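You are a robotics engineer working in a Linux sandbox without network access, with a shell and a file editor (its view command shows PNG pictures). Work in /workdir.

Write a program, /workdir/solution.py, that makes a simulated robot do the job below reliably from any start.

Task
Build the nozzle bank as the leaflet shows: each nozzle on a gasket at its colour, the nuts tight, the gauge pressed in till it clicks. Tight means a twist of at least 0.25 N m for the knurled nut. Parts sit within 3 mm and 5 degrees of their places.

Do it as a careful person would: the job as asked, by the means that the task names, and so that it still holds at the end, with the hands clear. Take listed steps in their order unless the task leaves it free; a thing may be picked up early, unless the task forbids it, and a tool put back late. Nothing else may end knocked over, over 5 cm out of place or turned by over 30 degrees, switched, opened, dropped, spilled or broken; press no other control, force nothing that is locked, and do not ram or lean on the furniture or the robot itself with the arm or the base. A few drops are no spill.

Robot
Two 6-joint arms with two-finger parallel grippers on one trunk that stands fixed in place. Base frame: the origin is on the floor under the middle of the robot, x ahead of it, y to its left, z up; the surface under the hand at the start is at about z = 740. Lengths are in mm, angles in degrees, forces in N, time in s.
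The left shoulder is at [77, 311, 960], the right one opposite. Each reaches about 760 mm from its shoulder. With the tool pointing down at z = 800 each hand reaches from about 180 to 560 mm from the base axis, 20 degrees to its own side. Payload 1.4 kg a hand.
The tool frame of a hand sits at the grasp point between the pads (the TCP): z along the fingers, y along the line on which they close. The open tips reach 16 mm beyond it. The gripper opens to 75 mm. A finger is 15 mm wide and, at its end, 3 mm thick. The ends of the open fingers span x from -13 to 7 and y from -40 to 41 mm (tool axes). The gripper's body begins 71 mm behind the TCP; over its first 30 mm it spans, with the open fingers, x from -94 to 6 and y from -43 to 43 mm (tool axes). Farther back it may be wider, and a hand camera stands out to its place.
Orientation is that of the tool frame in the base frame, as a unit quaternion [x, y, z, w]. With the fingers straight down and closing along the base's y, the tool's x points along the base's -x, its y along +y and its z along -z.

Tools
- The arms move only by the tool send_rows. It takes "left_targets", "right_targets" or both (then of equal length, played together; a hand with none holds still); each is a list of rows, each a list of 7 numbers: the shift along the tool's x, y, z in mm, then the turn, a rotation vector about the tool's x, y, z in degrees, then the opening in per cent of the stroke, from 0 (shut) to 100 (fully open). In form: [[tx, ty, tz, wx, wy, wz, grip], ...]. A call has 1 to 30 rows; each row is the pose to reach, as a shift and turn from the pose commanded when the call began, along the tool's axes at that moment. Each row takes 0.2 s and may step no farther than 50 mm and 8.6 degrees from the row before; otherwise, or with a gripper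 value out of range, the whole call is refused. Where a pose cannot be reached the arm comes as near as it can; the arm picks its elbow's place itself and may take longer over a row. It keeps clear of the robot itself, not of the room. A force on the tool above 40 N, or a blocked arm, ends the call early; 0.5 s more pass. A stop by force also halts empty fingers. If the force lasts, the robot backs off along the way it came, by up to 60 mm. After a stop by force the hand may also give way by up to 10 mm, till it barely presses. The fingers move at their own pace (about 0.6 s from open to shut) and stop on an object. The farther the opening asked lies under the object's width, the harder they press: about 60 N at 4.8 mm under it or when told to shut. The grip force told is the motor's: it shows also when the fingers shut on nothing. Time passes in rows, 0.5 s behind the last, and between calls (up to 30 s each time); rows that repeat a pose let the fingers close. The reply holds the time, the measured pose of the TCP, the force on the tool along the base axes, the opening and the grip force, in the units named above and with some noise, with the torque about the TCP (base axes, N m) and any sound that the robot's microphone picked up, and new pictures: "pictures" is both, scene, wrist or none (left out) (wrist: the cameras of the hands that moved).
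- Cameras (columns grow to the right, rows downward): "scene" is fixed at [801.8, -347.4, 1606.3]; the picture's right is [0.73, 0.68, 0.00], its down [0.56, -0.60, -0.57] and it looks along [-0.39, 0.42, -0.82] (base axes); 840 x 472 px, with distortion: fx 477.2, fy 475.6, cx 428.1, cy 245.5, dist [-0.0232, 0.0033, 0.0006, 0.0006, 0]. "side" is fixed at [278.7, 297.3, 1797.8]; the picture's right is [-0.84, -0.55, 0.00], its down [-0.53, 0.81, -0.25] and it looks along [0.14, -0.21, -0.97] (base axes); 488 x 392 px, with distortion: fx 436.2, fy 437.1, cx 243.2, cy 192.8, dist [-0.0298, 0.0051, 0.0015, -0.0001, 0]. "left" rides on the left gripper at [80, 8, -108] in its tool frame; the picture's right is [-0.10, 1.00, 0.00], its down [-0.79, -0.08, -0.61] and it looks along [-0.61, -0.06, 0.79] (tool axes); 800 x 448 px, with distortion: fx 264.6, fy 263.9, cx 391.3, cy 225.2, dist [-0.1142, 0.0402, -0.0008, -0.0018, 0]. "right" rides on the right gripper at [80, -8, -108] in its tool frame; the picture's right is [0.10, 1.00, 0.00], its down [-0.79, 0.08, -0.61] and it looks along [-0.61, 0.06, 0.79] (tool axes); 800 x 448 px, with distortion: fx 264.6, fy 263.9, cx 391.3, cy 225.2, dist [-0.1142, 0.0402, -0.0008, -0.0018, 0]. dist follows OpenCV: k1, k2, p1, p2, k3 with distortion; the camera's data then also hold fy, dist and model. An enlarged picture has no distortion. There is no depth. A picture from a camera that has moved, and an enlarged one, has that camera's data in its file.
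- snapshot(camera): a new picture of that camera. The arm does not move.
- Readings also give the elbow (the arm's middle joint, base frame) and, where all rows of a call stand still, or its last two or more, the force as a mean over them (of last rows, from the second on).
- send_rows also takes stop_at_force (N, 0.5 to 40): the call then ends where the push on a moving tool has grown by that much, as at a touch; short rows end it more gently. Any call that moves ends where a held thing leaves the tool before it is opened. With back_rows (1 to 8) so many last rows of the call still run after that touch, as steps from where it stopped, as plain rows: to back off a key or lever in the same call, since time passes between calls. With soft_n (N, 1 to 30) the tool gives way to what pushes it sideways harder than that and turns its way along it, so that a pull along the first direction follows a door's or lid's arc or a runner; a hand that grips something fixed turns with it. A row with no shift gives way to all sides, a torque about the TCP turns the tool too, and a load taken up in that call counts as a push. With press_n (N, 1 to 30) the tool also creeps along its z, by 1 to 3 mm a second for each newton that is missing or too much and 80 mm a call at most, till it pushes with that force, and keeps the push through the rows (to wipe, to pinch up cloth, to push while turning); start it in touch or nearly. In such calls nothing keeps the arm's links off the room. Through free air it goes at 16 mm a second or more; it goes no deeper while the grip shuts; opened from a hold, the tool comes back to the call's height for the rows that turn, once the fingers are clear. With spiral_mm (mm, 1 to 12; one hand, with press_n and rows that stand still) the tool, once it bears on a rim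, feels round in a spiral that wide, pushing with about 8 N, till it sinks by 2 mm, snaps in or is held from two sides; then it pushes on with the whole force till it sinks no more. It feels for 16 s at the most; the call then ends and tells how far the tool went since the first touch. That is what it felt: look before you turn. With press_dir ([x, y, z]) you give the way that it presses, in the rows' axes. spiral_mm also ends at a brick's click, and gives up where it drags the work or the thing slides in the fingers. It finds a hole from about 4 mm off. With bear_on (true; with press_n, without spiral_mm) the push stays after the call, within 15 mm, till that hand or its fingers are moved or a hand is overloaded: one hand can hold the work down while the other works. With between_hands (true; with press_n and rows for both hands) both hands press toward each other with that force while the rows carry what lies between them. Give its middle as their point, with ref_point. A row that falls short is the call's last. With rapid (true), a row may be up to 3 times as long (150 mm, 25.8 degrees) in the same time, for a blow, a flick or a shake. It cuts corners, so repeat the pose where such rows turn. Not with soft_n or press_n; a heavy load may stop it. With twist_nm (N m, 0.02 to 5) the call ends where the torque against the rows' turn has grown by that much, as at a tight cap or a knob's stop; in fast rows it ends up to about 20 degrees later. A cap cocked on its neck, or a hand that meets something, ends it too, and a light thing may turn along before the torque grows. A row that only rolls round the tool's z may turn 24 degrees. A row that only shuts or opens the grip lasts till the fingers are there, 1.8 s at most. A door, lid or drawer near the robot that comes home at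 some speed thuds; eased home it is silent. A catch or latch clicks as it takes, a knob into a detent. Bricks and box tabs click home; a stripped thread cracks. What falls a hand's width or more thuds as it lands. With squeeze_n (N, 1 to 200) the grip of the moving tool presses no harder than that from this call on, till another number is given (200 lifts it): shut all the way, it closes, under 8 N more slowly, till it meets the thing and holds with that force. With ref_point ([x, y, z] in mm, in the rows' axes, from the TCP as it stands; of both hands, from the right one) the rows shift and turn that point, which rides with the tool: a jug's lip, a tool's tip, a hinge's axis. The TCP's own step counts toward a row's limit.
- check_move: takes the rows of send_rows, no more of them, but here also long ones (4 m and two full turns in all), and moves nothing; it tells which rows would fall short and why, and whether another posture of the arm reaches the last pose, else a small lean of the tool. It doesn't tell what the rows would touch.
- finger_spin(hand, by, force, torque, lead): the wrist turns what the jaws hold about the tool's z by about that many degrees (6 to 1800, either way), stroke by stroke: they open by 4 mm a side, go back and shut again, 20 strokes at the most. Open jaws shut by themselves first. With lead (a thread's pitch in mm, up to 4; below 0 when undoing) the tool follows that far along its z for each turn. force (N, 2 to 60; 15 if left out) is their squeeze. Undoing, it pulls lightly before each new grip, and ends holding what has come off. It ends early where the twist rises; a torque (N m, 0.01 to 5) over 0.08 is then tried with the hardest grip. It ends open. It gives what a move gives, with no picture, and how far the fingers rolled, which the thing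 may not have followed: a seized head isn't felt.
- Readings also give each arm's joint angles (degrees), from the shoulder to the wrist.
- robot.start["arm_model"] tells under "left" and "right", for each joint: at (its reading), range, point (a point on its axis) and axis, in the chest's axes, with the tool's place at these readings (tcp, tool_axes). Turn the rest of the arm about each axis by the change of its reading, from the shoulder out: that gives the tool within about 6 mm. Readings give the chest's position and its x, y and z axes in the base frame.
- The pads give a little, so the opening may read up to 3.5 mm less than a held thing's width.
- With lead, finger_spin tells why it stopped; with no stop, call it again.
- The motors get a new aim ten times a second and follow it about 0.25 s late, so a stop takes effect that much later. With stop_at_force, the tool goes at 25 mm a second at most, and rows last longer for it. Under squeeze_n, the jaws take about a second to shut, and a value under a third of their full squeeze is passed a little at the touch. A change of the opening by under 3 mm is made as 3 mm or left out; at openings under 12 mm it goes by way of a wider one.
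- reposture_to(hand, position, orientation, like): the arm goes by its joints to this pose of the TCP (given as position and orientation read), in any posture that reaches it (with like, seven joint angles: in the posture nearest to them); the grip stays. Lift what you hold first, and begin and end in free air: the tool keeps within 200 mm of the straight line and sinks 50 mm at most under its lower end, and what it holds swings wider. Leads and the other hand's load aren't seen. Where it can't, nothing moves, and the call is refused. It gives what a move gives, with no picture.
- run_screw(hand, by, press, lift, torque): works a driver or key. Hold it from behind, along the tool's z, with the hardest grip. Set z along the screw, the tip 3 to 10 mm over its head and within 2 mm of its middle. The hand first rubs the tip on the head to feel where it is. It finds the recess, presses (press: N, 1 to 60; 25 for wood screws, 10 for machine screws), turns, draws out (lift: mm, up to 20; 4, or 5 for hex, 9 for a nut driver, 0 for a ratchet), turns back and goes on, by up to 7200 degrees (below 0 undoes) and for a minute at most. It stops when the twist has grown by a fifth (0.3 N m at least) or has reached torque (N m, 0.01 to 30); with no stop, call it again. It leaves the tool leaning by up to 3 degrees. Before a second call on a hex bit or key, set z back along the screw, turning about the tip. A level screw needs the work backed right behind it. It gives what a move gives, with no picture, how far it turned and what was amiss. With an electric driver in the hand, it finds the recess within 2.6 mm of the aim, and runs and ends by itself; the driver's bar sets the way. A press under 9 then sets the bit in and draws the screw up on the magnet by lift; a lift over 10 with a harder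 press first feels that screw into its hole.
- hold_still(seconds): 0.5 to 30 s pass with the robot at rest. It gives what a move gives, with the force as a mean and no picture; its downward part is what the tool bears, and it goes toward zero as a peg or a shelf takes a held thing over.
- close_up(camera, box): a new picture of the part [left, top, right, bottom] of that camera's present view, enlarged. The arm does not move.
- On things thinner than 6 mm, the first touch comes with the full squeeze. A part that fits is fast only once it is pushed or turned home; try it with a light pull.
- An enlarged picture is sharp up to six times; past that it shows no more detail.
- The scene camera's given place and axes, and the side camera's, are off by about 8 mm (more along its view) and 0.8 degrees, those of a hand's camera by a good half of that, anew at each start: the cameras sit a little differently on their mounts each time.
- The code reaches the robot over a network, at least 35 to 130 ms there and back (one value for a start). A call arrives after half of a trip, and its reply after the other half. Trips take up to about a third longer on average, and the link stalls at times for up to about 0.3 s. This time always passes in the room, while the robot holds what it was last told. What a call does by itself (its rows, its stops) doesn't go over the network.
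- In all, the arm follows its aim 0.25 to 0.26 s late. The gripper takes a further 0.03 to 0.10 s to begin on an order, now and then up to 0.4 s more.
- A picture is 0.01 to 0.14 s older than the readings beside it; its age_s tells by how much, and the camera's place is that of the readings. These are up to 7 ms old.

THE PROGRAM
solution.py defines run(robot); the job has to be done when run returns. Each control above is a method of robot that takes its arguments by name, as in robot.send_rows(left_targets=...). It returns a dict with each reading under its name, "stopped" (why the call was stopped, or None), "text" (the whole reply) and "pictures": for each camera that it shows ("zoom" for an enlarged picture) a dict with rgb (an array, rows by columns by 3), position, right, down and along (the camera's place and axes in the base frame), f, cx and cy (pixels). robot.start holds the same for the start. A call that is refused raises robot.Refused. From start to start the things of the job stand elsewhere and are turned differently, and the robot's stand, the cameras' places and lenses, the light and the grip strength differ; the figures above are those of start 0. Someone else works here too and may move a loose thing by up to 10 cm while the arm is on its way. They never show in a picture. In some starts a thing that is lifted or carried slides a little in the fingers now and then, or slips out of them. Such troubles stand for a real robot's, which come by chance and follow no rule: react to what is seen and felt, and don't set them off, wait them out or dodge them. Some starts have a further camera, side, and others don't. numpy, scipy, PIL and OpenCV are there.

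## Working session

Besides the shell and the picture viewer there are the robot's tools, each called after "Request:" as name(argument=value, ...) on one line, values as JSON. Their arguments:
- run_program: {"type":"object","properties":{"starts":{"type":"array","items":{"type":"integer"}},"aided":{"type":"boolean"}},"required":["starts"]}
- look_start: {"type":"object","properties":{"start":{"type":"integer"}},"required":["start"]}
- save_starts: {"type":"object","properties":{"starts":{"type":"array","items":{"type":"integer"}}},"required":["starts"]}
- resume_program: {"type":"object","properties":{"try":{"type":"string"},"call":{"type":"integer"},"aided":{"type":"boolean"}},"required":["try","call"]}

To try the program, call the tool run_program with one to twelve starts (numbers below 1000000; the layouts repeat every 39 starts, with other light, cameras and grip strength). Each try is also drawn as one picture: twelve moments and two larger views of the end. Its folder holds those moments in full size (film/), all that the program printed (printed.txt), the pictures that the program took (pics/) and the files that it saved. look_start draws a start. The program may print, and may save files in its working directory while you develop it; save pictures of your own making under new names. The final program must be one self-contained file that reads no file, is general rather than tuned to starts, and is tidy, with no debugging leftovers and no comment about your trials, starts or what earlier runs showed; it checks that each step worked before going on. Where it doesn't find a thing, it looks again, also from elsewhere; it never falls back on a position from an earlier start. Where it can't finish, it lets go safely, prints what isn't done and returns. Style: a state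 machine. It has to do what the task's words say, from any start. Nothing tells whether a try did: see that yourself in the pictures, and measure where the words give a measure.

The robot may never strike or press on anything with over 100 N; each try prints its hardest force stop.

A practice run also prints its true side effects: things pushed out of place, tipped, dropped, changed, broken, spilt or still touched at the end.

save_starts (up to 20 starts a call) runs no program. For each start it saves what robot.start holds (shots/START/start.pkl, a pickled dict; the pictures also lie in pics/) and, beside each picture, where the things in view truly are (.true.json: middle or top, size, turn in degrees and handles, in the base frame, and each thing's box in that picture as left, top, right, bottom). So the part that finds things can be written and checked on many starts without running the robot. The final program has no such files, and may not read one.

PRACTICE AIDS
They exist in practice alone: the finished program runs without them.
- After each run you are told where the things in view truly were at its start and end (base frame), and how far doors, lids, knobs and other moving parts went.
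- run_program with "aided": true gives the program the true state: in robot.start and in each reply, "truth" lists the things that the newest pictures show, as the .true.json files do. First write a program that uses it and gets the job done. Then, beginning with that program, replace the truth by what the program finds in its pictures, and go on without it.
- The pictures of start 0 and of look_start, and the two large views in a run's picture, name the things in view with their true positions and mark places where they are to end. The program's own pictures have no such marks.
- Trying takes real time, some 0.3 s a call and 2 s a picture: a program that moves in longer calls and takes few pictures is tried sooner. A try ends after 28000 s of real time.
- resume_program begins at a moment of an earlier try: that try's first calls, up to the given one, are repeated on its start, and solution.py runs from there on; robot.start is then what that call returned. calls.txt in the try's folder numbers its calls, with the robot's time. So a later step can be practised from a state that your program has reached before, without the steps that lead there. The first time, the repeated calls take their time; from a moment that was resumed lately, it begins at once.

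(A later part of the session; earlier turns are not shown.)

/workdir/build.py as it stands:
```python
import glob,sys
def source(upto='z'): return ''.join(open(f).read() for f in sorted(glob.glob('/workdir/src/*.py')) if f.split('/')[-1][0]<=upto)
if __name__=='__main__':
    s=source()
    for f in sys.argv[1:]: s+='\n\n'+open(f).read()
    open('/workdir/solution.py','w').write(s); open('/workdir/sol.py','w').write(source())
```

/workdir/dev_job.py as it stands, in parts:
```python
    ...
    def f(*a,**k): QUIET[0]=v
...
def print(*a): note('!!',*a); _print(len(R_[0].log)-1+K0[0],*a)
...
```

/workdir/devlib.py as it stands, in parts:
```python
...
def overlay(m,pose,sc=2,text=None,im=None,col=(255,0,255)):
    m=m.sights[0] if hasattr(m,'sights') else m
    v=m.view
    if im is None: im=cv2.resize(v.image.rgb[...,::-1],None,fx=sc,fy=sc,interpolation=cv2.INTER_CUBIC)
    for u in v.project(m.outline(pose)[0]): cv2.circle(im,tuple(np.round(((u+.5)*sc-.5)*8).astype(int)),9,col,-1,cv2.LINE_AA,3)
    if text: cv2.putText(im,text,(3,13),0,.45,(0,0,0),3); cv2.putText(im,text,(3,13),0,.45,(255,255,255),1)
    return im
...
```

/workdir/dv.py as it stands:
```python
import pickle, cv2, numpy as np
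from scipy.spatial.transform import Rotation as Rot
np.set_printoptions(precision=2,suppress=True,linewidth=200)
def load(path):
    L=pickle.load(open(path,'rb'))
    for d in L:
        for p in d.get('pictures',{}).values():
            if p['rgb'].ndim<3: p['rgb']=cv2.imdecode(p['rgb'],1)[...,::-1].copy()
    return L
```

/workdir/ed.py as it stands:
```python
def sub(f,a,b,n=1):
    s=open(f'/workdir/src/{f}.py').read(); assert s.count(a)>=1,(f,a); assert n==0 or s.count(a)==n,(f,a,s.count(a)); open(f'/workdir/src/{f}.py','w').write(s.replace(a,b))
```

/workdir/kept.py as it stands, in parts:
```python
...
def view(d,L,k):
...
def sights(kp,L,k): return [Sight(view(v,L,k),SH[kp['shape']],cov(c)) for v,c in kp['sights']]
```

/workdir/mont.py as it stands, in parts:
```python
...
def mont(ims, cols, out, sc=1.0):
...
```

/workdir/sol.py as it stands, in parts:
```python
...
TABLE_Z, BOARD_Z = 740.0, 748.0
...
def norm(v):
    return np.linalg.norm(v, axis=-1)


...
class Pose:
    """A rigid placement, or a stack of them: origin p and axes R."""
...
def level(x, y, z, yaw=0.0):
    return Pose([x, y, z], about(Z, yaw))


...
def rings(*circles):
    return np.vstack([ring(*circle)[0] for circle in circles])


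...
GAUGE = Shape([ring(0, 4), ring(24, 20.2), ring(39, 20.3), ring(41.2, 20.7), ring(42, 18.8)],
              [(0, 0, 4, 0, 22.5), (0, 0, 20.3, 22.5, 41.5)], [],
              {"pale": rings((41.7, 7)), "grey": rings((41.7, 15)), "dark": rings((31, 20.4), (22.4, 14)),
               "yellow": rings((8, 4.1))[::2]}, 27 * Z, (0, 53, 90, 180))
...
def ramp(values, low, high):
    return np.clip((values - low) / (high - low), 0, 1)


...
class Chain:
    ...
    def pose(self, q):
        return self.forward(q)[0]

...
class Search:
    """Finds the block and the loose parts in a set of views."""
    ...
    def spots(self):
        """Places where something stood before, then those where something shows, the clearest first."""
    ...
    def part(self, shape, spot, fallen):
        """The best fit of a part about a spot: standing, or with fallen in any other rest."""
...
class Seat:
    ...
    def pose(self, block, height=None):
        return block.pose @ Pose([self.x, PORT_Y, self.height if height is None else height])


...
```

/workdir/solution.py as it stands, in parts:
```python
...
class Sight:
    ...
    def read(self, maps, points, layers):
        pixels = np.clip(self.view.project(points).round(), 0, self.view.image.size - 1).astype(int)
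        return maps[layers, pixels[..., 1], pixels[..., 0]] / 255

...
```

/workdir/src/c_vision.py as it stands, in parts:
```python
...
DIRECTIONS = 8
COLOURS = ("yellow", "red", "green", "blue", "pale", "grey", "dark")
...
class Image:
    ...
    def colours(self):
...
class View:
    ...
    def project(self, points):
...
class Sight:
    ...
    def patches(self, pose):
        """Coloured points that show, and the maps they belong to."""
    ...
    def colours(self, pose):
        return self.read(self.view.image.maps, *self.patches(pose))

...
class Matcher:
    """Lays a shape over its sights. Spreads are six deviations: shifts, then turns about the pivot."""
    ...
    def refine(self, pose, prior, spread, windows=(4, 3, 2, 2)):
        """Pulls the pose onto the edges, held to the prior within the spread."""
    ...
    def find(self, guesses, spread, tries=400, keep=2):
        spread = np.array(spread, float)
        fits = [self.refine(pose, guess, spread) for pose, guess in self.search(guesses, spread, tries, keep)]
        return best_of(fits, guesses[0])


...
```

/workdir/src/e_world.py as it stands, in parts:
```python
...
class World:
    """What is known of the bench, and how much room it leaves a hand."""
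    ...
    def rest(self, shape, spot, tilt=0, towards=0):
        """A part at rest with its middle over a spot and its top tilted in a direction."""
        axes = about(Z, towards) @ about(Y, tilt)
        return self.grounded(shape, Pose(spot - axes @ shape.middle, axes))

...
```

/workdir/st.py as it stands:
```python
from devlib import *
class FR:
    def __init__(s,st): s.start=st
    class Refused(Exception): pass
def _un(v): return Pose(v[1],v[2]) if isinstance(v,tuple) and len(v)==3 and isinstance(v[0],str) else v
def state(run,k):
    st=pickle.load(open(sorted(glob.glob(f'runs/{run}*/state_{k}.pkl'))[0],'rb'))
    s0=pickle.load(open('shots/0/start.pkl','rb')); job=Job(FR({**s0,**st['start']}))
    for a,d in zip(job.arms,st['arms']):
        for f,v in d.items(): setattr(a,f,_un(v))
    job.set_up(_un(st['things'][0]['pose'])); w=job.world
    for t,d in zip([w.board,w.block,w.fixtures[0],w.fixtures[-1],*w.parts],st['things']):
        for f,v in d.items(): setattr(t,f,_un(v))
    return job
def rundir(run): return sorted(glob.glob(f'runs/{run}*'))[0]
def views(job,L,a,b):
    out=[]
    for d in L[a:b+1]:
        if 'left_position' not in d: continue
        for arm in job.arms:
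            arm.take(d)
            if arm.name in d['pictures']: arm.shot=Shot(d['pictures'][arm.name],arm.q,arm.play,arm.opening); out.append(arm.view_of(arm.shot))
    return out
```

```bash
cd /workdir && python3 build.py; cat runs/040_start30/notes.txt | cut -c1-170 | grep -v "fit board\|fit beam" | head -70; cat src/f_search.py
```

```text
0 SURVEY 
38   fit block 0.61 1.00 [17.4  0.1  1.4 -0.  -0.  -0.3]
38   fit block 0.62 1.00 [17.8  0.1  1.4 -0.1 -0.9 -0.3]
38   missing [] [9, 9]
38 PICK gauge
41   fit gauge 0.06 1.00 [-10.5   2.1  -0.4  -0.    0.   -0. ]
41 !! Setback: the gauge is not where it was
41 RECOVER gauge
43 SURVEY 
78   fit block 0.56 1.00 [18.2 -0.2  1.7  0.  -0.  -0.2]
78   fit block 0.57 1.00 [18.8 -0.3  1.7 -0.1 -1.  -0.2]
78   fit block 0.56 1.00 [ 0.8 -0.3  0.3  0.  -0.   0.1]
78   fit block 0.57 1.00 [ 1.4 -0.3  0.3 -0.1 -1.1  0.1]
116   missing [] [9, 9]
116 INSPECT gauge
116 PICK gauge
118   fit gauge 0.22 1.00 [-0.   4.5 -0.2 -1.6  0.  -0. ]
118 !! Setback: the gauge is not where it was
118 RECOVER gauge
120 SURVEY 
158   fit block 0.63 1.00 [18.  -0.2  1.  -0.  -0.  -0.3]
158   fit block 0.62 1.00 [18.5 -0.2  1.  -0.1 -0.9 -0.2]
158   fit block 0.60 1.00 [-0.6  0.3 -0.8 -0.  -0.  -0. ]
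158   fit block 0.59 1.00 [-0.1  0.3 -0.8 -0.1 -1.  -0. ]
194   missing ['gauge'] [9, 9]
194 INSPECT gauge
198   fit block 0.64 0.93 [-0.5  0.9  0.5  0.2 -0.1  0. ]
198   fit gauge 0.07 0.96 [-1.1  0.1  7.4  0.3  2.5 -0. ]
198   sits gauge gauge False False
198   fit gauge 0.09 0.98 [-6.5  5.1  3.4 -4.5 28.5  3.8]
198 !! Setback: no gauge has been found
198 RECOVER gauge
200 FINISH gauge
201 !! Not done: press in the gauge at the gauge port


# ---------------------------------------------------------------------------- finding things

FOUND = 0.42     # the score from which a fit counts
SPOT_Z = 754.0   # the height at which the bench is mapped
LETTERING_X = 115   # beyond this on the board, its print and the leaflet's foot look like parts


class Search:
    """Finds the block and the loose parts in a set of views."""

    CELL = 3.0

    def __init__(self, world, views):
        self.world, self.views = world, views
        self.earlier = [(part.shape, part.middle) for part in world.loose()]
        x, y, _ = world.board.pose.p
        self.xs, self.ys = x + np.arange(-400, 180, self.CELL), y + np.arange(-570, 570, self.CELL)

    def fused(self, z, measure):
        """A map of the bench at a height: some measure of the pictures, averaged over the views."""
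        points = grid(self.xs, self.ys, [z]).reshape(len(self.xs), len(self.ys), 3)
        total, weights = 0, 0.05
        for view in self.views:
            image, shown = view.plan(self.xs, self.ys, z)
            sight = view.camera.p - points
            weight = shown * (400 * view.focal[0] * sight[..., 2] / norm(sight) ** 3) ** 2
            total, weights = total + weight * measure(image, shown), weights + weight
        return total / weights

    def sights(self, shape, pose, without=(), count=3):
        """The sights that show a place best."""
        middle, covers = pose(shape.middle), self.world.covers(without)
        hull = pose(shape.hull[::1 + len(shape.hull) // 40])
        merits = [view.shows(hull, covers).mean() ** 2 * view.scale(middle)
                  * np.clip(angle(view.camera.p - middle, Z), 15, 35) for view in self.views]
        chosen = [self.views[k] for k in np.argsort(merits)[::-1][:count] if merits[k] > 0.15 * max(merits) > 0]
        return [Sight(view if shape is BLOCK else view.crop(middle, 52), shape, covers) for view in chosen]

    def beam(self):
        """The robot's own beam, whose front the hands come close to."""
        sights = [Sight(view, BEAM) for view in self.views if view.camera.p[0] > 190]
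        sights = [sight for sight in sights if sight.outline(Pose())[2] > 0.2]
        fit = Matcher(sights).find([Pose()], [12, 0, 1, 0, 0, 0.7]) if sights else Fit(None)
        if fit.score > 0.35:
            self.world.fixtures[0].pose = fit.pose

    def block(self):
        """The block: by the row of its four coloured labels, or about where it was."""
        maps = self.fused(BOARD_Z + 32, lambda image, _: np.array([image.colour(name) for name in PORT_X]))
        maps = [np.log(cv2.GaussianBlur(m, (0, 0), 2.5) + 0.002) for m in maps]
        guesses = []
        for yaw in range(0, 360, 4):
            offsets = np.array([[x, -24, 0] for x in PORT_X.values()]) @ about(Z, yaw).T / self.CELL
            votes = sum(np.roll(m, -offset[:2].round().astype(int), (0, 1)) for m, offset in zip(maps, offsets))
            i, j = np.unravel_index(votes.argmax(), votes.shape)
            guesses.append((votes[i, j], level(self.xs[i], self.ys[j], 0, yaw)))
        guesses = [self.world.grounded(BLOCK, max(guesses, key=lambda g: g[0])[1]), self.world.block.pose]
        return best_of(self.block_about(guess) for guess in guesses if guess is not None)

    def block_about(self, guess):
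        """The block lying flat, or leaning where it lies half on the board."""
        sights = self.sights(BLOCK, guess, [self.world.block], 4)
        if not sights:
            return Fit(guess)
        flat, leaning = (Matcher(sights).find([guess], [6, 6, 1.5 + lean, lean, lean / 3, 2.5], 1200)
                         for lean in (0.2, 3))
        astride = np.ptp(self.world.ground(flat.pose(BLOCK.hull), 5)) > 0
        return leaning if astride and leaning.score > flat.score + 0.1 else flat

    def standing_out(self, image, shown):
        """Where a flattened picture shows neither bare table nor bare board."""
        lab = cv2.cvtColor(image.rgb, cv2.COLOR_RGB2Lab)
        points = grid(self.xs, self.ys, [0]).reshape(*shown.shape, 3)
        on_board = self.world.ground(points) > TABLE_Z
        grounds = [np.median(lab[shown & area], 0) for area in (on_board, ~on_board) if (shown & area).sum() > 200]
        gaps = [norm((lab.astype(np.float32) - g) * [0.14, 1, 1]) for g in [cv2.medianBlur(lab, 23), *grounds]]
        return ramp(np.min(gaps, 0), 3, 9)

    def spots(self):
        """Places where something stood before, then those where something shows, the clearest first."""
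        strength = cv2.GaussianBlur(self.fused(SPOT_Z, self.standing_out), (0, 0), 2.2)
        peaks = np.argwhere((strength > 0.22) & (strength == cv2.dilate(strength, np.ones((9, 9)))))
        peaks = peaks[np.argsort(-strength[tuple(peaks.T)])]
        spots = np.c_[self.xs[peaks[:, 0]], self.ys[peaks[:, 1]], np.full(len(peaks), SPOT_Z)]
        for _, (x, y, _) in self.earlier:
            spots = np.vstack([[x, y, SPOT_Z], spots[norm(spots - [x, y, SPOT_Z]) > 6]])
        return spots[self.world.room(spots[:, None], [self.world.block]) > 6][:45]

    def spots_on_block(self):
        spots = grid(np.arange(-160, 161, 16), [-24, -8, 8, 24], [BOSS_TOP - 2])
        return self.world.block.pose(spots[BLOCK.distance(spots) > 8])

    def part(self, shape, spot, fallen):
        """The best fit of a part about a spot: standing, or with fallen in any other rest."""
        world, tilts = self.world, shape.rests[1:] if fallen else shape.rests[:1]
        guesses = [world.rest(shape, spot, tilt, towards) for tilt in tilts
                   for towards in range(0, 360 if tilt % 180 else 1, 30)]
        on_block = spot[2] > SPOT_Z
        guesses = [guess.shifted(BLOCK_TOP * Z * on_block) for guess in guesses]
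        sights = self.sights(shape, guesses[0]) if guesses else []
        if not sights or not self.has_colours(sights):
            return Fit(None)
        guesses += [] if fallen or on_block else world.perches(shape, spot)
        lean = 9 if on_block or world.on_edge(shape, spot) else 1.5
        fit = Matcher(sights).find(guesses, [6, 6, 0.3 * lean + 0.7, lean, lean, 12 if fallen else 0], 300)
        fit.pose = righted(sights[0], fit.pose)
        middle = fit.pose(shape.middle)
        by_leaflet = world.board.pose.inverse()(middle)[0] > LETTERING_X
        fit.score -= 0.1 * (shape is GASKET) + 0.25 * by_leaflet
        fit.score -= 0.06 * sum(norm(middle - doubt) < 15 for doubt in world.doubts)
        fit.score += 0.04 * any(other is shape and norm(middle - place) < 5 for other, place in self.earlier)
        fit.score -= 0.02 * max(min(abs(fit.pose.tilt - rest) for rest in shape.rests) - 24, 0)
        fit.score -= 0.1 * max(-2 - world.room(fit.pose(shape.hull), [world.block]), 0)
        return fit

    @staticmethod
    def has_colours(sights):
        """Whether the close views hold enough of the shape's chief colour to be worth a fit."""
        colour = next(iter(sights[0].shape.patches))
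        return max(sight.view.image.colour(colour).mean() for sight in sights) > 0.006

    def parts(self, missing):
        """Gives the missing parts the poses that fit best, each spot to one part."""
        for spots, fallen in product((self.spots(), self.spots_on_block()), (False, True)):
            shapes = {part.shape: None for part in missing if part.pose is None}
            free = [spot for spot in spots if not self.taken(spot)]
            fits = [(self.part(shape, spot, fallen), shape) for spot in free for shape in shapes]
            for fit, shape in sorted(fits, key=lambda pair: -pair[0].score):
                takers = [part for part in missing if part.pose is None and part.shape is shape]
                if fit.score > FOUND and fit.shown > 0.6 and takers and not self.taken(fit.pose(shape.middle)):
                    takers[0].pose = self.world.at_rest(shape, fit.pose) or fit.pose

    def taken(self, spot):
        return any(norm((part.middle - spot)[:2]) < 19 for part in self.world.parts if part.pose is not None)
```

```bash
cd /workdir && python3 - <<'EOF'
import cv2,numpy as np,glob
d='runs/040_start30/pics/'
fs=[f.split('/')[-1] for f in sorted(glob.glob(d+'*.png'))]; print(fs)
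import json
sel=[f for f in fs if f.endswith('_right.png') or f.endswith('_left.png')]
sel=[f for f in sel if json.load(open(d+f[:-3]+'json'))['position'][2]<945][:9]
ims=[]
for n in sel:
    im=cv2.resize(cv2.imread(d+n),(533,299),interpolation=cv2.INTER_AREA); cv2.putText(im,n,(5,20),0,0.6,(0,255,255),2); ims.append(im)
while len(ims)%3: ims.append(np.zeros_like(ims[0]))
cv2.imwrite('m30.png',np.vstack([np.hstack(ims[i:i+3]) for i in range(0,len(ims),3)]))
EOF
```

```text
['000_left.png', '000_right.png', '000_scene.png', '000_side.png', '004_left.png', '006_left.png', '009_left.png', '011_left.png', '014_left.png', '016_left.png', '019_left.png', '021_left.png', '024_left.png', '028_right.png', '030_right.png', '033_right.png', '035_right.png', '038_right.png', '041_right.png', '043_right.png', '046_right.png', '048_right.png', '052_left.png', '058_left.png', '060_left.png', '063_left.png', '065_left.png', '067_left.png', '070_left.png', '072_left.png', '075_left.png', '077_left.png', '081_right.png', '084_right.png', '086_right.png', '088_right.png', '091_right.png', '093_right.png', '096_right.png', '098_right.png', '102_left.png', '104_left.png', '106_left.png', '109_left.png', '111_left.png', '113_left.png', '115_left.png', '118_left.png', '120_left.png', '123_right.png', '126_right.png', '128_right.png', '130_right.png', '132_right.png', '135_right.png', '137_right.png', '139_right.png', '141_right.png', '144_right.png', '149_left.png', '152_left.png', '154_left.png', '156_left.png', '158_left.png', '160_left.png', '162_left.png', '165_left.png', '167_left.png', '170_right.png', '172_right.png', '175_right.png', '177_right.png', '179_right.png', '181_right.png', '183_right.png', '185_right.png', '188_right.png', '192_left.png', '194_left.png', '196_left.png', '198_left.png',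 '200_left.png', '202_left.png', '204_left.png', '207_left.png', '209_left.png', '212_right.png', '214_right.png', '216_right.png', '218_right.png', '220_right.png', '223_right.png', '225_right.png', '227_right.png', '231_left.png', '232_zoom.png']
```

View /workdir/m30.png

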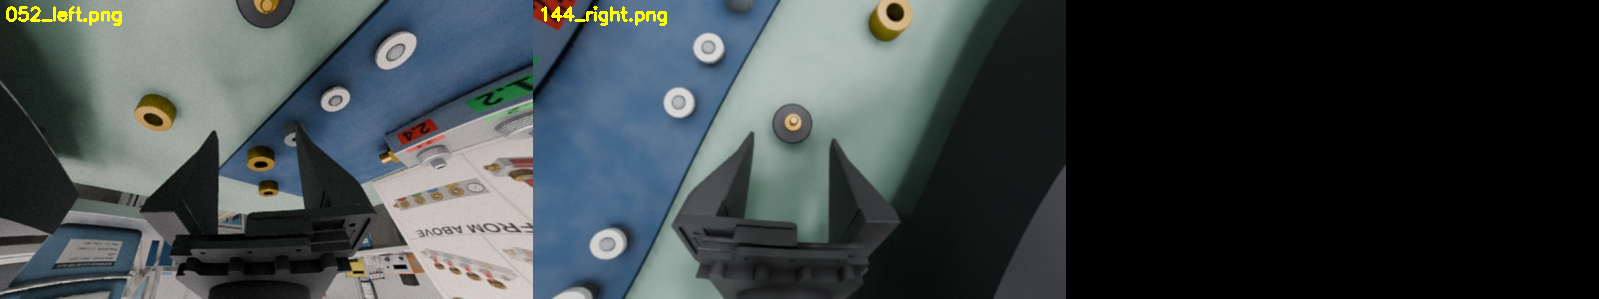

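```bash
cd /workdir && cat kp.py; grep -n "^GAUGE" -A8 src/b_shapes.py; sed -n 150,278p src/c_vision.py
```

```text
"""kp.py RUN:k[:shape] ... overlays of kept fits"""
from kept import *
def over(run,ks,shape=None,cache={}):
    if run not in cache: cache.clear(); cache[run]=load(sorted(glob.glob(f'runs/{run}*'))[0]+'/log.pkl')
    L=cache[run]; out=[]
    for k in ks:
        for kp in L[k].get('keep',[]):
            if (shape and kp['shape']!=shape) or (not shape and kp['shape']=='block'): continue
            s=sights(kp,L,k)[-1]; n=s.view.image.size[0]
            out.append(overlay(s,Pose(*kp['pose']),400/n if n<500 else 1,f"{run[:3]}/{run[9:]} {k} {kp['shape']} {kp['score']:.2f}"))
    return out
if __name__=='__main__':
    ims=[]
    for a in sys.argv[1:]:
        run,ks,*sh=a.split(':'); ims+=over(run,map(int,ks.split(',')),*sh)
    mont(ims,3 if len(ims)>4 else 2,'v/a.png')
168:GAUGE = Shape([ring(0, 4), ring(24, 20.2), ring(39, 20.3), ring(41.2, 20.7), ring(42, 18.8)],
169-              [(0, 0, 4, 0, 22.5), (0, 0, 20.3, 22.5, 41.5)], [],
170-              {"pale": rings((41.7, 7)), "grey": rings((41.7, 15)), "dark": rings((31, 20.4), (22.4, 14)),
171-               "yellow": rings((8, 4.1))[::2]}, 27 * Z, (0, 53, 90, 180))
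172-
173-# A finger by its sections: place along the tool's z, thickness, and the pad's far edge in x.
174-FINGER_FRONT, FINGER_TIP = 7.0, 16.0
175-FINGER = np.array([(16, 2.65, -3.6), (13, 3.3, -6.4), (8, 4.1, -11.1), (0, 5.5, -17.8), (-6, 6.5, -21.2),
176-                   (-12, 7.75, -24.9), (-20, 11.1, -30.1), (-30, 15.2, -36.3), (-40, 19.3, -43),


class Sight:
    """A shape as one view shows it."""

    def __init__(self, view, shape, covers=()):
        self.view, self.shape, self.covers = view, shape, covers

    def outline(self, pose):
        """Edge points that show, their normals in the picture, and their share of all."""
        points, tangents = self.shape.edges(pose.inverse()(self.view.camera.p))
        points, tangents = pose(points), tangents @ pose.R.T
        shown = self.view.shows(points, self.covers)
        points, tangents = points[shown], tangents[shown]
        along = unit(self.view.project(points + 0.01 * tangents) - self.view.project(points))
        return points, along[:, ::-1] * [1, -1], shown.mean()

    def patches(self, pose):
        """Coloured points that show, and the maps they belong to."""
        eye, points, layers = pose.inverse()(self.view.camera.p), [np.zeros((0, 3))], []
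        for colour, patch in self.shape.patches.items():
            facing = angle(self.shape.outward(patch), eye - patch) < 70
            patch = pose(patch[facing & ~self.shape.hides(patch, eye)])
            points.append(patch[self.view.shows(patch, self.covers)])
            layers += [DIRECTIONS + COLOURS.index(colour)] * len(points[-1])
        return np.vstack(points), np.array(layers, int)

    def features(self, pose):
        """Points of edges and patches, their maps and their weights."""
        points, normals, _ = self.outline(pose)
        layers = np.round(azimuth(normals) * DIRECTIONS / 180).astype(int) % DIRECTIONS
        kinds = [(p[::1 + len(p) // 150], k[::1 + len(p) // 150], weight)
                 for p, k, weight in ((points, layers, 0.65), (*self.patches(pose), 0.35))]
        weights = [np.full(len(p), weight / max(len(p), 12)) for p, _, weight in kinds]
        return np.vstack([k[0] for k in kinds]), np.concatenate([k[1] for k in kinds]), np.concatenate(weights)

    def read(self, maps, points, layers):
        pixels = np.clip(self.view.project(points).round(), 0, self.view.image.size - 1).astype(int)
        return maps[layers, pixels[..., 1], pixels[..., 0]] / 255

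    def colours(self, pose):
        return self.read(self.view.image.maps, *self.patches(pose))

    def nearest_edges(self, pixels, normals, window):
        """Along each normal: the offset of the likeliest edge, and its strength."""
        offsets = np.arange(-window - 1, window + 1.01, 0.5)
        rays = pixels[:, None] + offsets[:, None] * normals[:, None]
        along = (normals[:, ::-1] * [1, -1])[:, None]
        profile = sum(sample(self.view.image.lab, rays + k * along) for k in (-1, 0, 1)) / 3
        slope = norm(profile[:, 2:] - profile[:, :-2])
        before, here, after, offsets = slope[:, :-2], slope[:, 1:-1], slope[:, 2:], offsets[2:-2]
        merit = np.sqrt(here) * np.exp(-0.5 * (offsets / (0.6 * window)) ** 2) * (here >= before) * (here > after)
        pick = np.arange(len(pixels)), merit.argmax(1)
        bend = np.minimum(before[pick] - 2 * here[pick] + after[pick], -1e-6)
        fine = np.clip(0.5 * (before[pick] - after[pick]) / bend, -0.5, 0.5)
        return offsets[pick[1]] + 0.5 * fine, here[pick] * (merit[pick] > 0)

    def equations(self, pose, pivot, window):
        """Per edge point: how a step moves it across its edge, how far off it is, and its weight."""
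        points, normals, shown = self.outline(pose)
        if len(points) < 8:
            return np.zeros((0, 6)), np.zeros(0), np.zeros(0), shown
        pixels = self.view.project(points)
        offsets, strength = self.nearest_edges(pixels, normals, window)
        nudged = Pose().moved(np.eye(6) * 0.01, pivot)(points)
        slopes = ((self.view.project(nudged) - pixels) * normals).sum(2).T / 0.01
        return slopes, offsets, ramp(strength, 0.7, 4), shown


class Matcher:
    """Lays a shape over its sights. Spreads are six deviations: shifts, then turns about the pivot."""

    def __init__(self, sights, pivot=None, colour_weight=0.7):
        self.sights, self.fixed_pivot, self.colour_weight = sights, pivot, colour_weight
        self.random = np.random.default_rng(0)

    def pivot(self, pose):
        return pose(self.sights[0].shape.middle) if self.fixed_pivot is None else self.fixed_pivot

    def search(self, guesses, spread, tries, keep):
        """The most likely poses about the guesses, by random search from coarse to fine."""
        runs = [(0, guess, [s.features(guess) for s in self.sights], np.zeros((1, 6))) for guess in guesses]
        runs = [run for run in runs if len(run[2][0][0]) > 10]
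        if not runs:
            return []
        points, view = runs[0][2][0][0], self.sights[0].view
        trial = Pose().moved(self.random.normal(size=(30, 6)) * spread, self.pivot(runs[0][1]))
        scatter = np.median(norm(view.project(trial(points)) - view.project(points)))
        widths = [w for w in (11, 7, 4, 2) if w < scatter / 2.2] + [1]
        for stage, width in enumerate(widths):
            share = 1.0 if stage == 0 else min(0.6, 1.2 * widths[stage - 1] / scatter)
            scored, spread_maps = [], [sight.view.image.spread(width) for sight in self.sights]
            for _, guess, features, best in runs:
                steps = best[self.random.integers(len(best), size=tries)]
                steps = np.vstack([best, steps + self.random.normal(size=(tries, 6)) * spread * share])
                moves = Pose().moved(steps, self.pivot(guess))
                scores = np.mean([sight.read(maps, moves(points), layers) @ weights for sight, maps,
                                  (points, layers, weights) in zip(self.sights, spread_maps, features)], 0)
                scores -= 0.004 * ((steps / np.maximum(spread, 1e-3)) ** 2).sum(1)
                scored.append((scores.max(), guess, features, steps[np.argsort(-scores)[:10]]))
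            runs = sorted(scored, key=lambda run: -run[0])[:keep if stage else 2 * keep]
        return [(guess.moved(best[0], self.pivot(guess)), guess) for _, guess, _, best in runs[:keep]]

    def refine(self, pose, prior, spread, windows=(4, 3, 2, 2)):
        """Pulls the pose onto the edges, held to the prior within the spread."""
        hold = np.diag(1 / np.maximum(spread, 1e-3) ** 2)
        for window in windows:
            pivot = self.pivot(pose)
            *columns, shown = zip(*(sight.equations(pose, pivot, window) for sight in self.sights))
            slopes, offsets, weights = map(np.concatenate, columns)
            if not len(offsets):
                return Fit(pose)
            drift = np.r_[pivot - (prior @ pose.inverse())(pivot), pose.minus(prior)[3:]]
            step, trust = np.zeros(6), 6 * min(1, 50 * len(self.sights) / len(offsets))
            for _ in range(5):
                robust = weights / (1 + ((offsets - slopes @ step) / (0.25 * window)) ** 2)
                information = trust * (slopes.T * robust) @ slopes
                step = np.linalg.solve(information + hold, trust * slopes.T @ (robust * offsets) - hold @ drift)
            pose = pose.moved(step, pivot)
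        score = (weights * np.exp(-0.5 * ((offsets - slopes @ step) / 0.8) ** 2)).sum() / (len(offsets) + 12)
        colours = np.concatenate([sight.colours(pose) for sight in self.sights])
        if len(colours) > 3:
            score *= 1 - self.colour_weight * ramp(colours.mean(), 0.6, 0)
        return Fit(pose, score, max(shown), information)

    def find(self, guesses, spread, tries=400, keep=2):
        spread = np.array(spread, float)
        fits = [self.refine(pose, guess, spread) for pose, guess in self.search(guesses, spread, tries, keep)]
        return best_of(fits, guesses[0])
```

```bash
cd /workdir && cat kept.py; cat > t84.py <<'EOF'
from kp import *
L=load('runs/040_start30/log.pkl'); kp=L[118]['keep'][0]; s=sights(kp,L,118)[-1]
P=Pose(*kp['pose']); G=Pose(*kp['guess']); print('guess',G(GAUGE.middle),G.tilt,'fit',P(GAUGE.middle),P.tilt)
print([t for t in L[118]['truth'] if 'gauge' in t['name']])
ims=[overlay(s,P,400/s.view.image.size[0],'fit')]
def show(n,f):
    c=s.colours(f.pose); pts,lay=s.patches(f.pose)
    print(n,round(f.score,2),f.pose(GAUGE.middle),round(f.pose.tilt),'colours',{COLOURS[l-DIRECTIONS]:(int((lay==l).sum()),round(float(c[lay==l].mean()),2)) for l in set(lay)})
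    ims.append(overlay(s,f.pose,400/s.view.image.size[0],n))
show('same',Matcher([s]).refine(P,P,np.array([4,4,.9,1.5,1.5,0])))
W=World(level(521,51,BOARD_Z,0))
for tilt in (180,53,90):
    show(f't{tilt}',Matcher([s]).find([W.rest(GAUGE,np.array([293,-34,754.]),tilt,t) for t in range(0,360 if tilt%180 else 1,30)],[6,6,1,1.5,1.5,12*(tilt<180)],300))
pts,lay=s.patches(P); px=s.view.project(pts).round().astype(int)
for l in set(lay): print(COLOURS[l-DIRECTIONS], s.view.image.rgb[px[lay==l,1],px[lay==l,0]].mean(0))
mont(ims,3,'v/a.png')
EOF
timeout 60 python3 t84.py; sed -n 1,62p src/c_vision.py
```

```text
from devlib import *
SH={'gasket':GASKET,'nut':NUT,'gauge':GAUGE,'beam':BEAM,'board':STOCKED_BOARD,**NOZZLES,'block':BLOCK}
def cov(cs): return [(SH[n] if isinstance(n,str) else hand_shape(round(n)),Pose(p,R)) for n,p,R in cs]
def view(d,L,k):
    if d['rgb'] is None:
        want='zoom' if d['dist'] is None else None
        for j in (k,k-1,k-2):
            ps=[p for c,p in L[j].get('pictures',{}).items() if (c=='zoom')==(want=='zoom')]
            if ps: rgb=ps[0]['rgb']; break
    else: rgb=cv2.imdecode(d['rgb'],1)
    if 'whole' in d: return Crop(view(d['whole'],L,k),Image(rgb),d['focal'],d['centre'],Pose(*d['cam']))
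    return View(Image(rgb),d['focal'],d['centre'],d['dist'],Pose(*d['cam']),cov(d['covers']))
def sights(kp,L,k): return [Sight(view(v,L,k),SH[kp['shape']],cov(c)) for v,c in kp['sights']]
guess [307.12 -38.84 754.5 ] 179.99988540334746 fit [307.07 -35.13 754.36] 178.36960610551293
[{'name': 'vacuum gauge', 'centre': [293.0, -34.0, 759.0], 'size': [41.0, 41.0, 38.0], 'yaw': 127.0, 'tilt': 180, 'foot_top_z': [740.0, 778.0]}]
same 0.22 [307.07 -35.13 754.29] 178 colours {'dark': (35, 0.0)}
t180 0.22 [307.07 -35.14 754.2 ] 178 colours {'dark': (35, 0.0)}
t53 0.24 [303.   -33.88 759.03] 53 colours {'pale': (17, 0.43), 'grey': (37, 0.93), 'dark': (16, 0.03)}
t90 0.05 [294.43 -31.09 760.26] 90 colours {'yellow': (3, 0.0), 'dark': (18, 0.02)}
dark [92.54 92.51 96.09]


# ---------------------------------------------------------------------------- vision

DIRECTIONS = 8
COLOURS = ("yellow", "red", "green", "blue", "pale", "grey", "dark")


def ramp(values, low, high):
    return np.clip((values - low) / (high - low), 0, 1)


def sample(image, pixels):
    pixels = pixels.astype(np.float32)
    return cv2.remap(image, pixels[..., 0], pixels[..., 1], cv2.INTER_LINEAR, borderMode=cv2.BORDER_REPLICATE)


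class Image:
    """Pixels, with the maps of edges and colours that are drawn from them."""

    def __init__(self, rgb):
        self.rgb = np.ascontiguousarray(rgb)
        self.size = np.array(rgb.shape[1::-1])

    @cached_property
    def lab(self):
        lab = cv2.cvtColor(self.rgb.astype(np.float32) / 255, cv2.COLOR_RGB2Lab)
        return cv2.GaussianBlur(lab, (0, 0), 0.7)

    @property
    def chroma(self):
        """Logarithms of red and of blue against green, which shadows leave alone."""
        logs = np.log(cv2.GaussianBlur(self.rgb.astype(np.float32), (0, 0), 0.7) + 10)
        return logs[..., 0] - logs[..., 1], logs[..., 2] - logs[..., 1]

    def colours(self):
        (red, blue), light = self.chroma, self.lab[..., 0]
        bluish = np.maximum(ramp(red, -0.5, -0.7), ramp(red, -0.12, -0.22) * ramp(light, 43, 54))
        return {"yellow": ramp(blue, -0.15, -0.35) * ramp(red, -0.2, -0.08) * ramp(red + 0.25 * blue, 0.35, 0.2),
                "red": ramp(red + 0.25 * blue, 0.2, 0.4),
                "green": ramp(red, -0.17, -0.3) * ramp(blue, -0.14, -0.25),
                "blue": bluish * ramp(blue, 0, 0.08),
                "pale": ramp(light, 26, 44) * ramp(np.hypot(red, blue), 0.25, 0.12),
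                "grey": ramp(light, 16, 26) * ramp(np.hypot(red, blue), 0.4, 0.28),
                "dark": ramp(light, 28, 16)}

    @cached_property
    def maps(self):
        """One map per edge direction, then one per colour, all from 0 to 255."""
        gx, gy = (cv2.Sobel(self.lab, -1, dx, 1 - dx) / 8 for dx in (1, 0))
        xx, xy, yy = (gx * gx).sum(2), (gx * gy).sum(2), (gy * gy).sum(2)
        normals = heading(np.arange(DIRECTIONS) * 180 / DIRECTIONS).astype(np.float32)
        slopes = np.sqrt(abs(np.array([xx * c * c + 2 * xy * c * s + yy * s * s for c, s, _ in normals])))
        edges = np.minimum(slopes / 4, 1) * (slopes >= 0.9 * slopes.max(0))
        return np.array([(255 * m).astype(np.uint8) for m in (*edges, *map(self.colours().get, COLOURS))])

    def colour(self, name):
        return self.maps[DIRECTIONS + COLOURS.index(name)] / 255

    def spread(self, width):
        """The maps, smeared over so many pixels."""
        kernel = np.ones((width | 1, width | 1), np.uint8)
```

View /workdir/v/a.png

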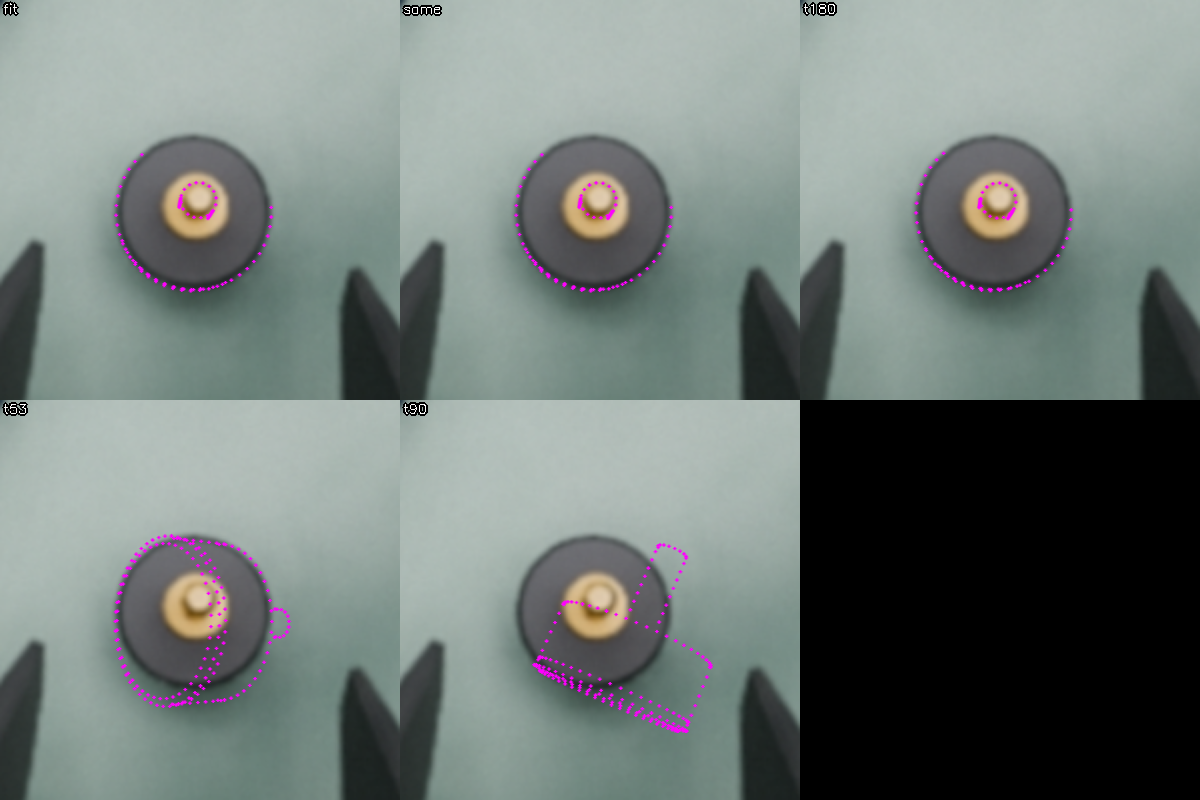

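```bash
cd /workdir && python3 - <<'EOF'
from ed import sub
sub('c_vision', '''"pale", "grey", "dark")''', '''"pale", "grey", "dark", "dull")''')
sub('c_vision', '''                "dark": ramp(light, 28, 16)}''', '''                "dark": ramp(light, 28, 16),
                "dull": np.maximum(ramp(light, 28, 16), ramp(light, 58, 48) * ramp(np.hypot(red, blue), 0.2, 0.1))}''')
sub('b_shapes', '''"dark": rings((31, 20.4), (22.4, 14)),
               "yellow": rings((8, 4.1))[::2]}, 27 * Z, (0, 53, 90, 180))''', '''"dark": rings((31, 20.4)),
               "dull": rings((22.4, 14)), "yellow": np.vstack([rings((8, 4.1))[::2], rings((22.4, 6.5))])},
              27 * Z, (0, 53, 90, 180))''')
EOF
python3 build.py; timeout 30 python3 t84.py | tail -7; grep -l "Search(" t*.py | tr '\n' ' '; f=$(grep -l "Search(" t*.py | sort -V | tail -1); cat $f; cat devlib.py; grep -n "dark" src/*.py; nproc
```

```text
[{'name': 'vacuum gauge', 'centre': [293.0, -34.0, 759.0], 'size': [41.0, 41.0, 38.0], 'yaw': 127.0, 'tilt': 180, 'foot_top_z': [740.0, 778.0]}]
same 0.73 [307.07 -35.13 754.29] 178 colours {'yellow': (13, 0.71), 'dull': (35, 1.0)}
t180 0.73 [307.07 -35.14 754.21] 178 colours {'yellow': (14, 0.71), 'dull': (35, 1.0)}
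t53 0.24 [303.   -33.88 759.03] 53 colours {'pale': (17, 0.43), 'grey': (37, 0.93), 'dark': (16, 0.03)}
t90 0.05 [294.43 -31.09 760.26] 90 colours {'yellow': (3, 0.0), 'dark': (18, 0.02)}
yellow [194.46 167.   122.08]
dull [92.54 92.51 96.09]
t18.py t19.py t23.py t34.py t52.py t55.py t6.py t7.py t74.py t8.py from st import *
from kept import *
import re
def ratio(view,pose):
    slant=angle(view.camera.p-pose(NUT.middle),pose.axis); end,edges=pose@Pose(2*NUT.middle*(slant<90)),[]
    for radius in(10.7,17):
        c=radial_profiles(view,end,np.arange(0,360,10),radius+np.arange(-1.6,1.7,0.4)); edges.append(np.median(norm(c[:,2:]-c[:,:-2]).max(1)))
    return round(float(np.log(edges[1]/edges[0])),1),round(float(slant))
def go(a):
    run,a,b,k=a
    L=load(rundir(run)+'/log.pkl'); job=state(run,k); w=job.world; V=views(job,L,a,b); del L
    s=Search(w,V); out=[]
    for n in w.nuts:
        if n.port or n.pose is None: continue
        ss=s.sights(NUT,n.pose,[n]); fit=Matcher(ss).find([n.pose],[2,2,1,1.5,1.5,0],100)
        out.append((round(n.pose.tilt),[ratio(x.view,fit.pose) for x in ss]))
    return run,k,out
J=[]
for d in sorted(glob.glob('runs/034*')+glob.glob('runs/037*')):
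    k=min(int(re.findall(r'state_(\d+)',f)[0]) for f in glob.glob(d+'/state_*')); J.append((d[5:],1,k,k))
J=[('037_start86',568,606,619),('037_start100',1004,1042,1054),('037_start83',610,648,662),('037_start92',664,702,715)]+J
from multiprocessing import Pool
with Pool(2) as p:
    for r in p.imap(go,J): print(*r,flush=True)
import build,pickle,json,glob,time,sys
open('/workdir/sol.py','w').write(build.source())
from sol import *
import sol
from dv import load
from mont import mont
from lay import truth
np.set_printoptions(precision=2,suppress=True,linewidth=200)
def overlay(m,pose,sc=2,text=None,im=None,col=(255,0,255)):
    m=m.sights[0] if hasattr(m,'sights') else m
    v=m.view
    if im is None: im=cv2.resize(v.image.rgb[...,::-1],None,fx=sc,fy=sc,interpolation=cv2.INTER_CUBIC)
    for u in v.project(m.outline(pose)[0]): cv2.circle(im,tuple(np.round(((u+.5)*sc-.5)*8).astype(int)),9,col,-1,cv2.LINE_AA,3)
    if text: cv2.putText(im,text,(3,13),0,.45,(0,0,0),3); cv2.putText(im,text,(3,13),0,.45,(255,255,255),1)
    return im
def board_truth(T):
    b=[t for t in T if 'board' in t['name']]
    if b: return level(*b[0]['centre'][:2],748,b[0]['yaw']+90)
    g=np.array([t['centre'] for t in T if 'gasket' in t['name']]); g=g[np.argsort(-g[:,1])]; yaw=azimuth(g[0]-g[-1])-90
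    return level(*(g.mean(0)-about(Z,yaw)@np.mean(BoardShape.POSTS,0))[:2],748,yaw)
src/b_shapes.py:170:              {"pale": rings((41.7, 7)), "grey": rings((41.7, 15)), "dark": rings((31, 20.4)),
src/c_vision.py:6:COLOURS = ("yellow", "red", "green", "blue", "pale", "grey", "dark", "dull")
src/c_vision.py:45:                "dark": ramp(light, 28, 16),
src/c_vision.py:289:    """Whether a gasket lies there: it leaves a dark slit beside the spigot, and hides the boss's dark far rim."""
src/c_vision.py:290:    def dark_lines(bearings, radii):
src/c_vision.py:294:    slit = max(dark_lines(side * np.arange(60, 101, 8), np.arange(5, 10, 0.25)).mean() for side in (-1, 1))
src/c_vision.py:295:    rim = np.percentile(dark_lines(np.arange(140, 221, 8), np.arange(11, 16.3, 0.25)), 25)
2
```

```bash
cd /workdir && cat > t85.py <<'EOF'
from st import *
from kept import *
import re
def go(a):
    run,a,b,k=a; t0=time.time()
    L=load(rundir(run)+'/log.pkl'); job=state(run,k); w=job.world; V=views(job,L,a,b)
    T=[t for d in L[:b+1] for t in d.get('truth') or [] if 'gauge' in t['name']][-1]; del L
    for p in w.parts:
        if not p.port: p.pose=None
    s=Search(w,V); out=[]
    for fallen in (0,1):
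        for spot in s.spots():
            f=s.part(GAUGE,spot,fallen)
            if f.pose is not None and f.score>0.25: out.append((round(float(f.score),2),round(f.pose.tilt),round(float(norm((f.pose(GAUGE.middle)-T['centre'])[:2])))))
    return run,k,T['tilt'],sorted(out)[::-1][:7],round(time.time()-t0)
J=[('040_start30',120,158,116),('040_start30',43,78,116),('040_start30',1,38,38),('040_start38',1,38,min(int(re.findall(r'state_(\d+)',f)[0]) for f in glob.glob('runs/040_start38/state_*')))]
for d in sorted(glob.glob('runs/034*'))[:10]:
    k=min(int(re.findall(r'state_(\d+)',f)[0]) for f in glob.glob(d+'/state_*')); J.append((d[5:],1,k,k))
from multiprocessing import Pool
with Pool(2) as p:
    for r in p.imap(go,J): print(*r,flush=True)
EOF
OMP_NUM_THREADS=1 OPENBLAS_NUM_THREADS=1 timeout 150 python3 t85.py
```

```text
040_start30 116 180 [(0.58, 176, 14), (0.47, 179, 303), (0.32, 54, 159), (0.31, 179, 209), (0.29, 55, 376), (0.28, 55, 439), (0.26, 1, 20)] 27
040_start30 116 180 [(0.6, 175, 14), (0.5, 179, 303), (0.37, 179, 436), (0.34, 53, 383), (0.32, 179, 326), (0.29, 42, 463), (0.28, 179, 209)] 31
040_start30 38 0 [(0.61, 2, 15), (0.48, 47, 21), (0.44, 179, 222), (0.41, 53, 108), (0.39, 180, 116), (0.28, 56, 498), (0.26, 57, 537)] 27
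040_start38 38 0 [(0.61, 1, 12), (0.42, 50, 2), (0.33, 178, 197), (0.31, 157, 258), (0.3, 1, 131), (0.27, 177, 144), (0.27, 54, 377)] 27
034_start40 38 0 [(0.58, 1, 23), (0.42, 16, 75), (0.39, 178, 190), (0.38, 70, 69), (0.37, 52, 30), (0.34, 178, 72), (0.31, 153, 175)] 29
034_start41 38 0 [(0.58, 2, 5), (0.37, 50, 16), (0.36, 178, 189), (0.31, 159, 224), (0.31, 58, 494), (0.31, 54, 438), (0.3, 56, 515)] 41
034_start45 38 0 [(0.59, 1, 8), (0.39, 103, 268), (0.39, 54, 20), (0.29, 13, 407), (0.28, 179, 87), (0.27, 55, 576), (0.27, 55, 497)] 29
034_start46 38 0 [(0.59, 1, 10), (0.37, 178, 213), (0.34, 95, 243), (0.33, 52, 15), (0.3, 159, 126), (0.29, 1, 127), (0.28, 179, 150)] 32
034_start48 38 0 [(0.55, 2, 4), (0.45, 178, 271), (0.42, 179, 197), (0.38, 12, 89), (0.38, 12, 89), (0.34, 48, 9), (0.33, 90, 795)] 34
```

```bash
cd /workdir && python3 build.py && cp -r src src_bak12 && cp solution.py final_v2.py && awk 'length>120' solution.py | wc -l && grep -n -i "debug\|note(\|dev_\|truth\|[^_]open(\|pickle" solution.py; python3 -c "
import importlib.util,dis,builtins,types
s=importlib.util.spec_from_file_location('solution','solution.py');m=importlib.util.module_from_spec(s);s.loader.exec_module(m)
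def names(code):
    for i in dis.get_instructions(code):
        if i.opname in('LOAD_GLOBAL',): yield i.argval
    for c in code.co_consts:
        if isinstance(c,types.CodeType): yield from names(c)
print({n for n in names(compile(open('solution.py').read(),'s','exec')) if not hasattr(m,n) and not hasattr(builtins,n)})
"; diff final_v1.py solution.py
```

```text
0
set()
312,313c312,314
<               {"pale": rings((41.7, 7)), "grey": rings((41.7, 15)), "dark": rings((31, 20.4), (22.4, 14)),
<                "yellow": rings((8, 4.1))[::2]}, 27 * Z, (0, 53, 90, 180))
---
>               {"pale": rings((41.7, 7)), "grey": rings((41.7, 15)), "dark": rings((31, 20.4)),
>                "dull": rings((22.4, 14)), "yellow": np.vstack([rings((8, 4.1))[::2], rings((22.4, 6.5))])},
>               27 * Z, (0, 53, 90, 180))
371c372
< COLOURS = ("yellow", "red", "green", "blue", "pale", "grey", "dark")
---
> COLOURS = ("yellow", "red", "green", "blue", "pale", "grey", "dark", "dull")
410c411,412
<                 "dark": ramp(light, 28, 16)}
---
>                 "dark": ramp(light, 28, 16),
>                 "dull": np.maximum(ramp(light, 28, 16), ramp(light, 58, 48) * ramp(np.hypot(red, blue), 0.2, 0.1))}
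1193,1196c1195,1199
<         """Takes the arm to a posture by the lowest way that clears everything."""
<         for height in (0, 835, 865, 905, 955):
<             stops = [arm.links, *(self.lifted(arm, q, height) for q in (arm.links, goal) if height), goal]
<             path = []
---
>         """Takes the arm to a posture by the lowest way that clears everything, if need be by a detour."""
>         open_air = arm.solve(Pose([330, arm.side * 220, 980], tool_axes(0, 0)))[0]
>         for detour, height in product(([], [open_air]), (0, 835, 865, 905, 955)):
>             above = [self.lifted(arm, q, height) for q in (arm.links, goal) if height]
>             stops, path = [arm.links, *above[:1], *detour, *above[1:], goal], []
1458c1461
<         """The holds at a seat. Those that look across the block, not along it, cost less."""
---
>         """The holds at a seat. Those that look across the block, and down into the gauge's socket, cost less."""
1462a1466
>             holds.costs += (part.shape is GAUGE) * (holds.leans - 30).clip(0) / 6
1672a1677
>         failed = [tool.p for shape, tool in world.mishaps if shape is BLOCK]
1674c1679
<                    for port in ports]
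---
>                    + 9 * sum(norm(spot - start(BOSS_GRIPS[port].point)) < 25 for spot in failed) for port in ports]
1742c1747,1748
<             self.go(self.post(*PARK))
---
>             posts = self.post(*PARK).shifted(-self.arm.side * np.outer(np.arange(0, 121, 10), Y))
>             self.go(posts[np.minimum(self.world.clearance(posts, 75), 22).argmax()])
1894c1900
<         arm.grip = (grip.opening + 12 * (roomy and abs(tool.R[2, 1]) < 0.15)) / 0.75
---
>         arm.grip = min((grip.opening + 12 * (roomy and abs(tool.R[2, 1]) < 0.15)) / 0.75, 100)
1928,1930c1934
<         arm.slide(start.shifted(LIGHT_PULL * Z), 5)
<         self.check_hold()
<         if on_block and arm.tool.p[2] < start.p[2] + 6:
---
>         if not self.comes_up() and on_block:
1939a1944,1950
>     def comes_up(self):
>         """Tries the held part with a light pull."""
>         start = self.arm.tool
>         self.arm.slide(start.shifted(LIGHT_PULL * Z), 5)
>         self.check_hold()
>         return self.arm.tool.p[2] > start.p[2] + 6
> 
2014c2025,2026
<         part.fast = part.shape is GAUGE and self.press()
---
>         if part.shape is GAUGE:
>             self.click_in(seat)
2036a2049,2059
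>     def click_in(self, seat):
>         """Presses the held gauge home. Without a click it stays in the fingers, unless it withstands a pull."""
>         arm, start = self.arm, self.arm.tool
>         if not self.press():
>             if self.comes_up():
>                 arm.slide(arm.tool.shifted((seat.entry + 12 - self.height_on_block()) * Z), 5)
>                 raise Setback("the gauge does not click in")
>             arm.slide(start, 5)
>             self.press()
>         arm.held.fast = True
> 
2183a2207,2208
>         elif state in (self.fetch_block, self.slide_block) and not self.hand.holding():
>             self.world.mishaps.append((BLOCK, self.transfer.take))
```

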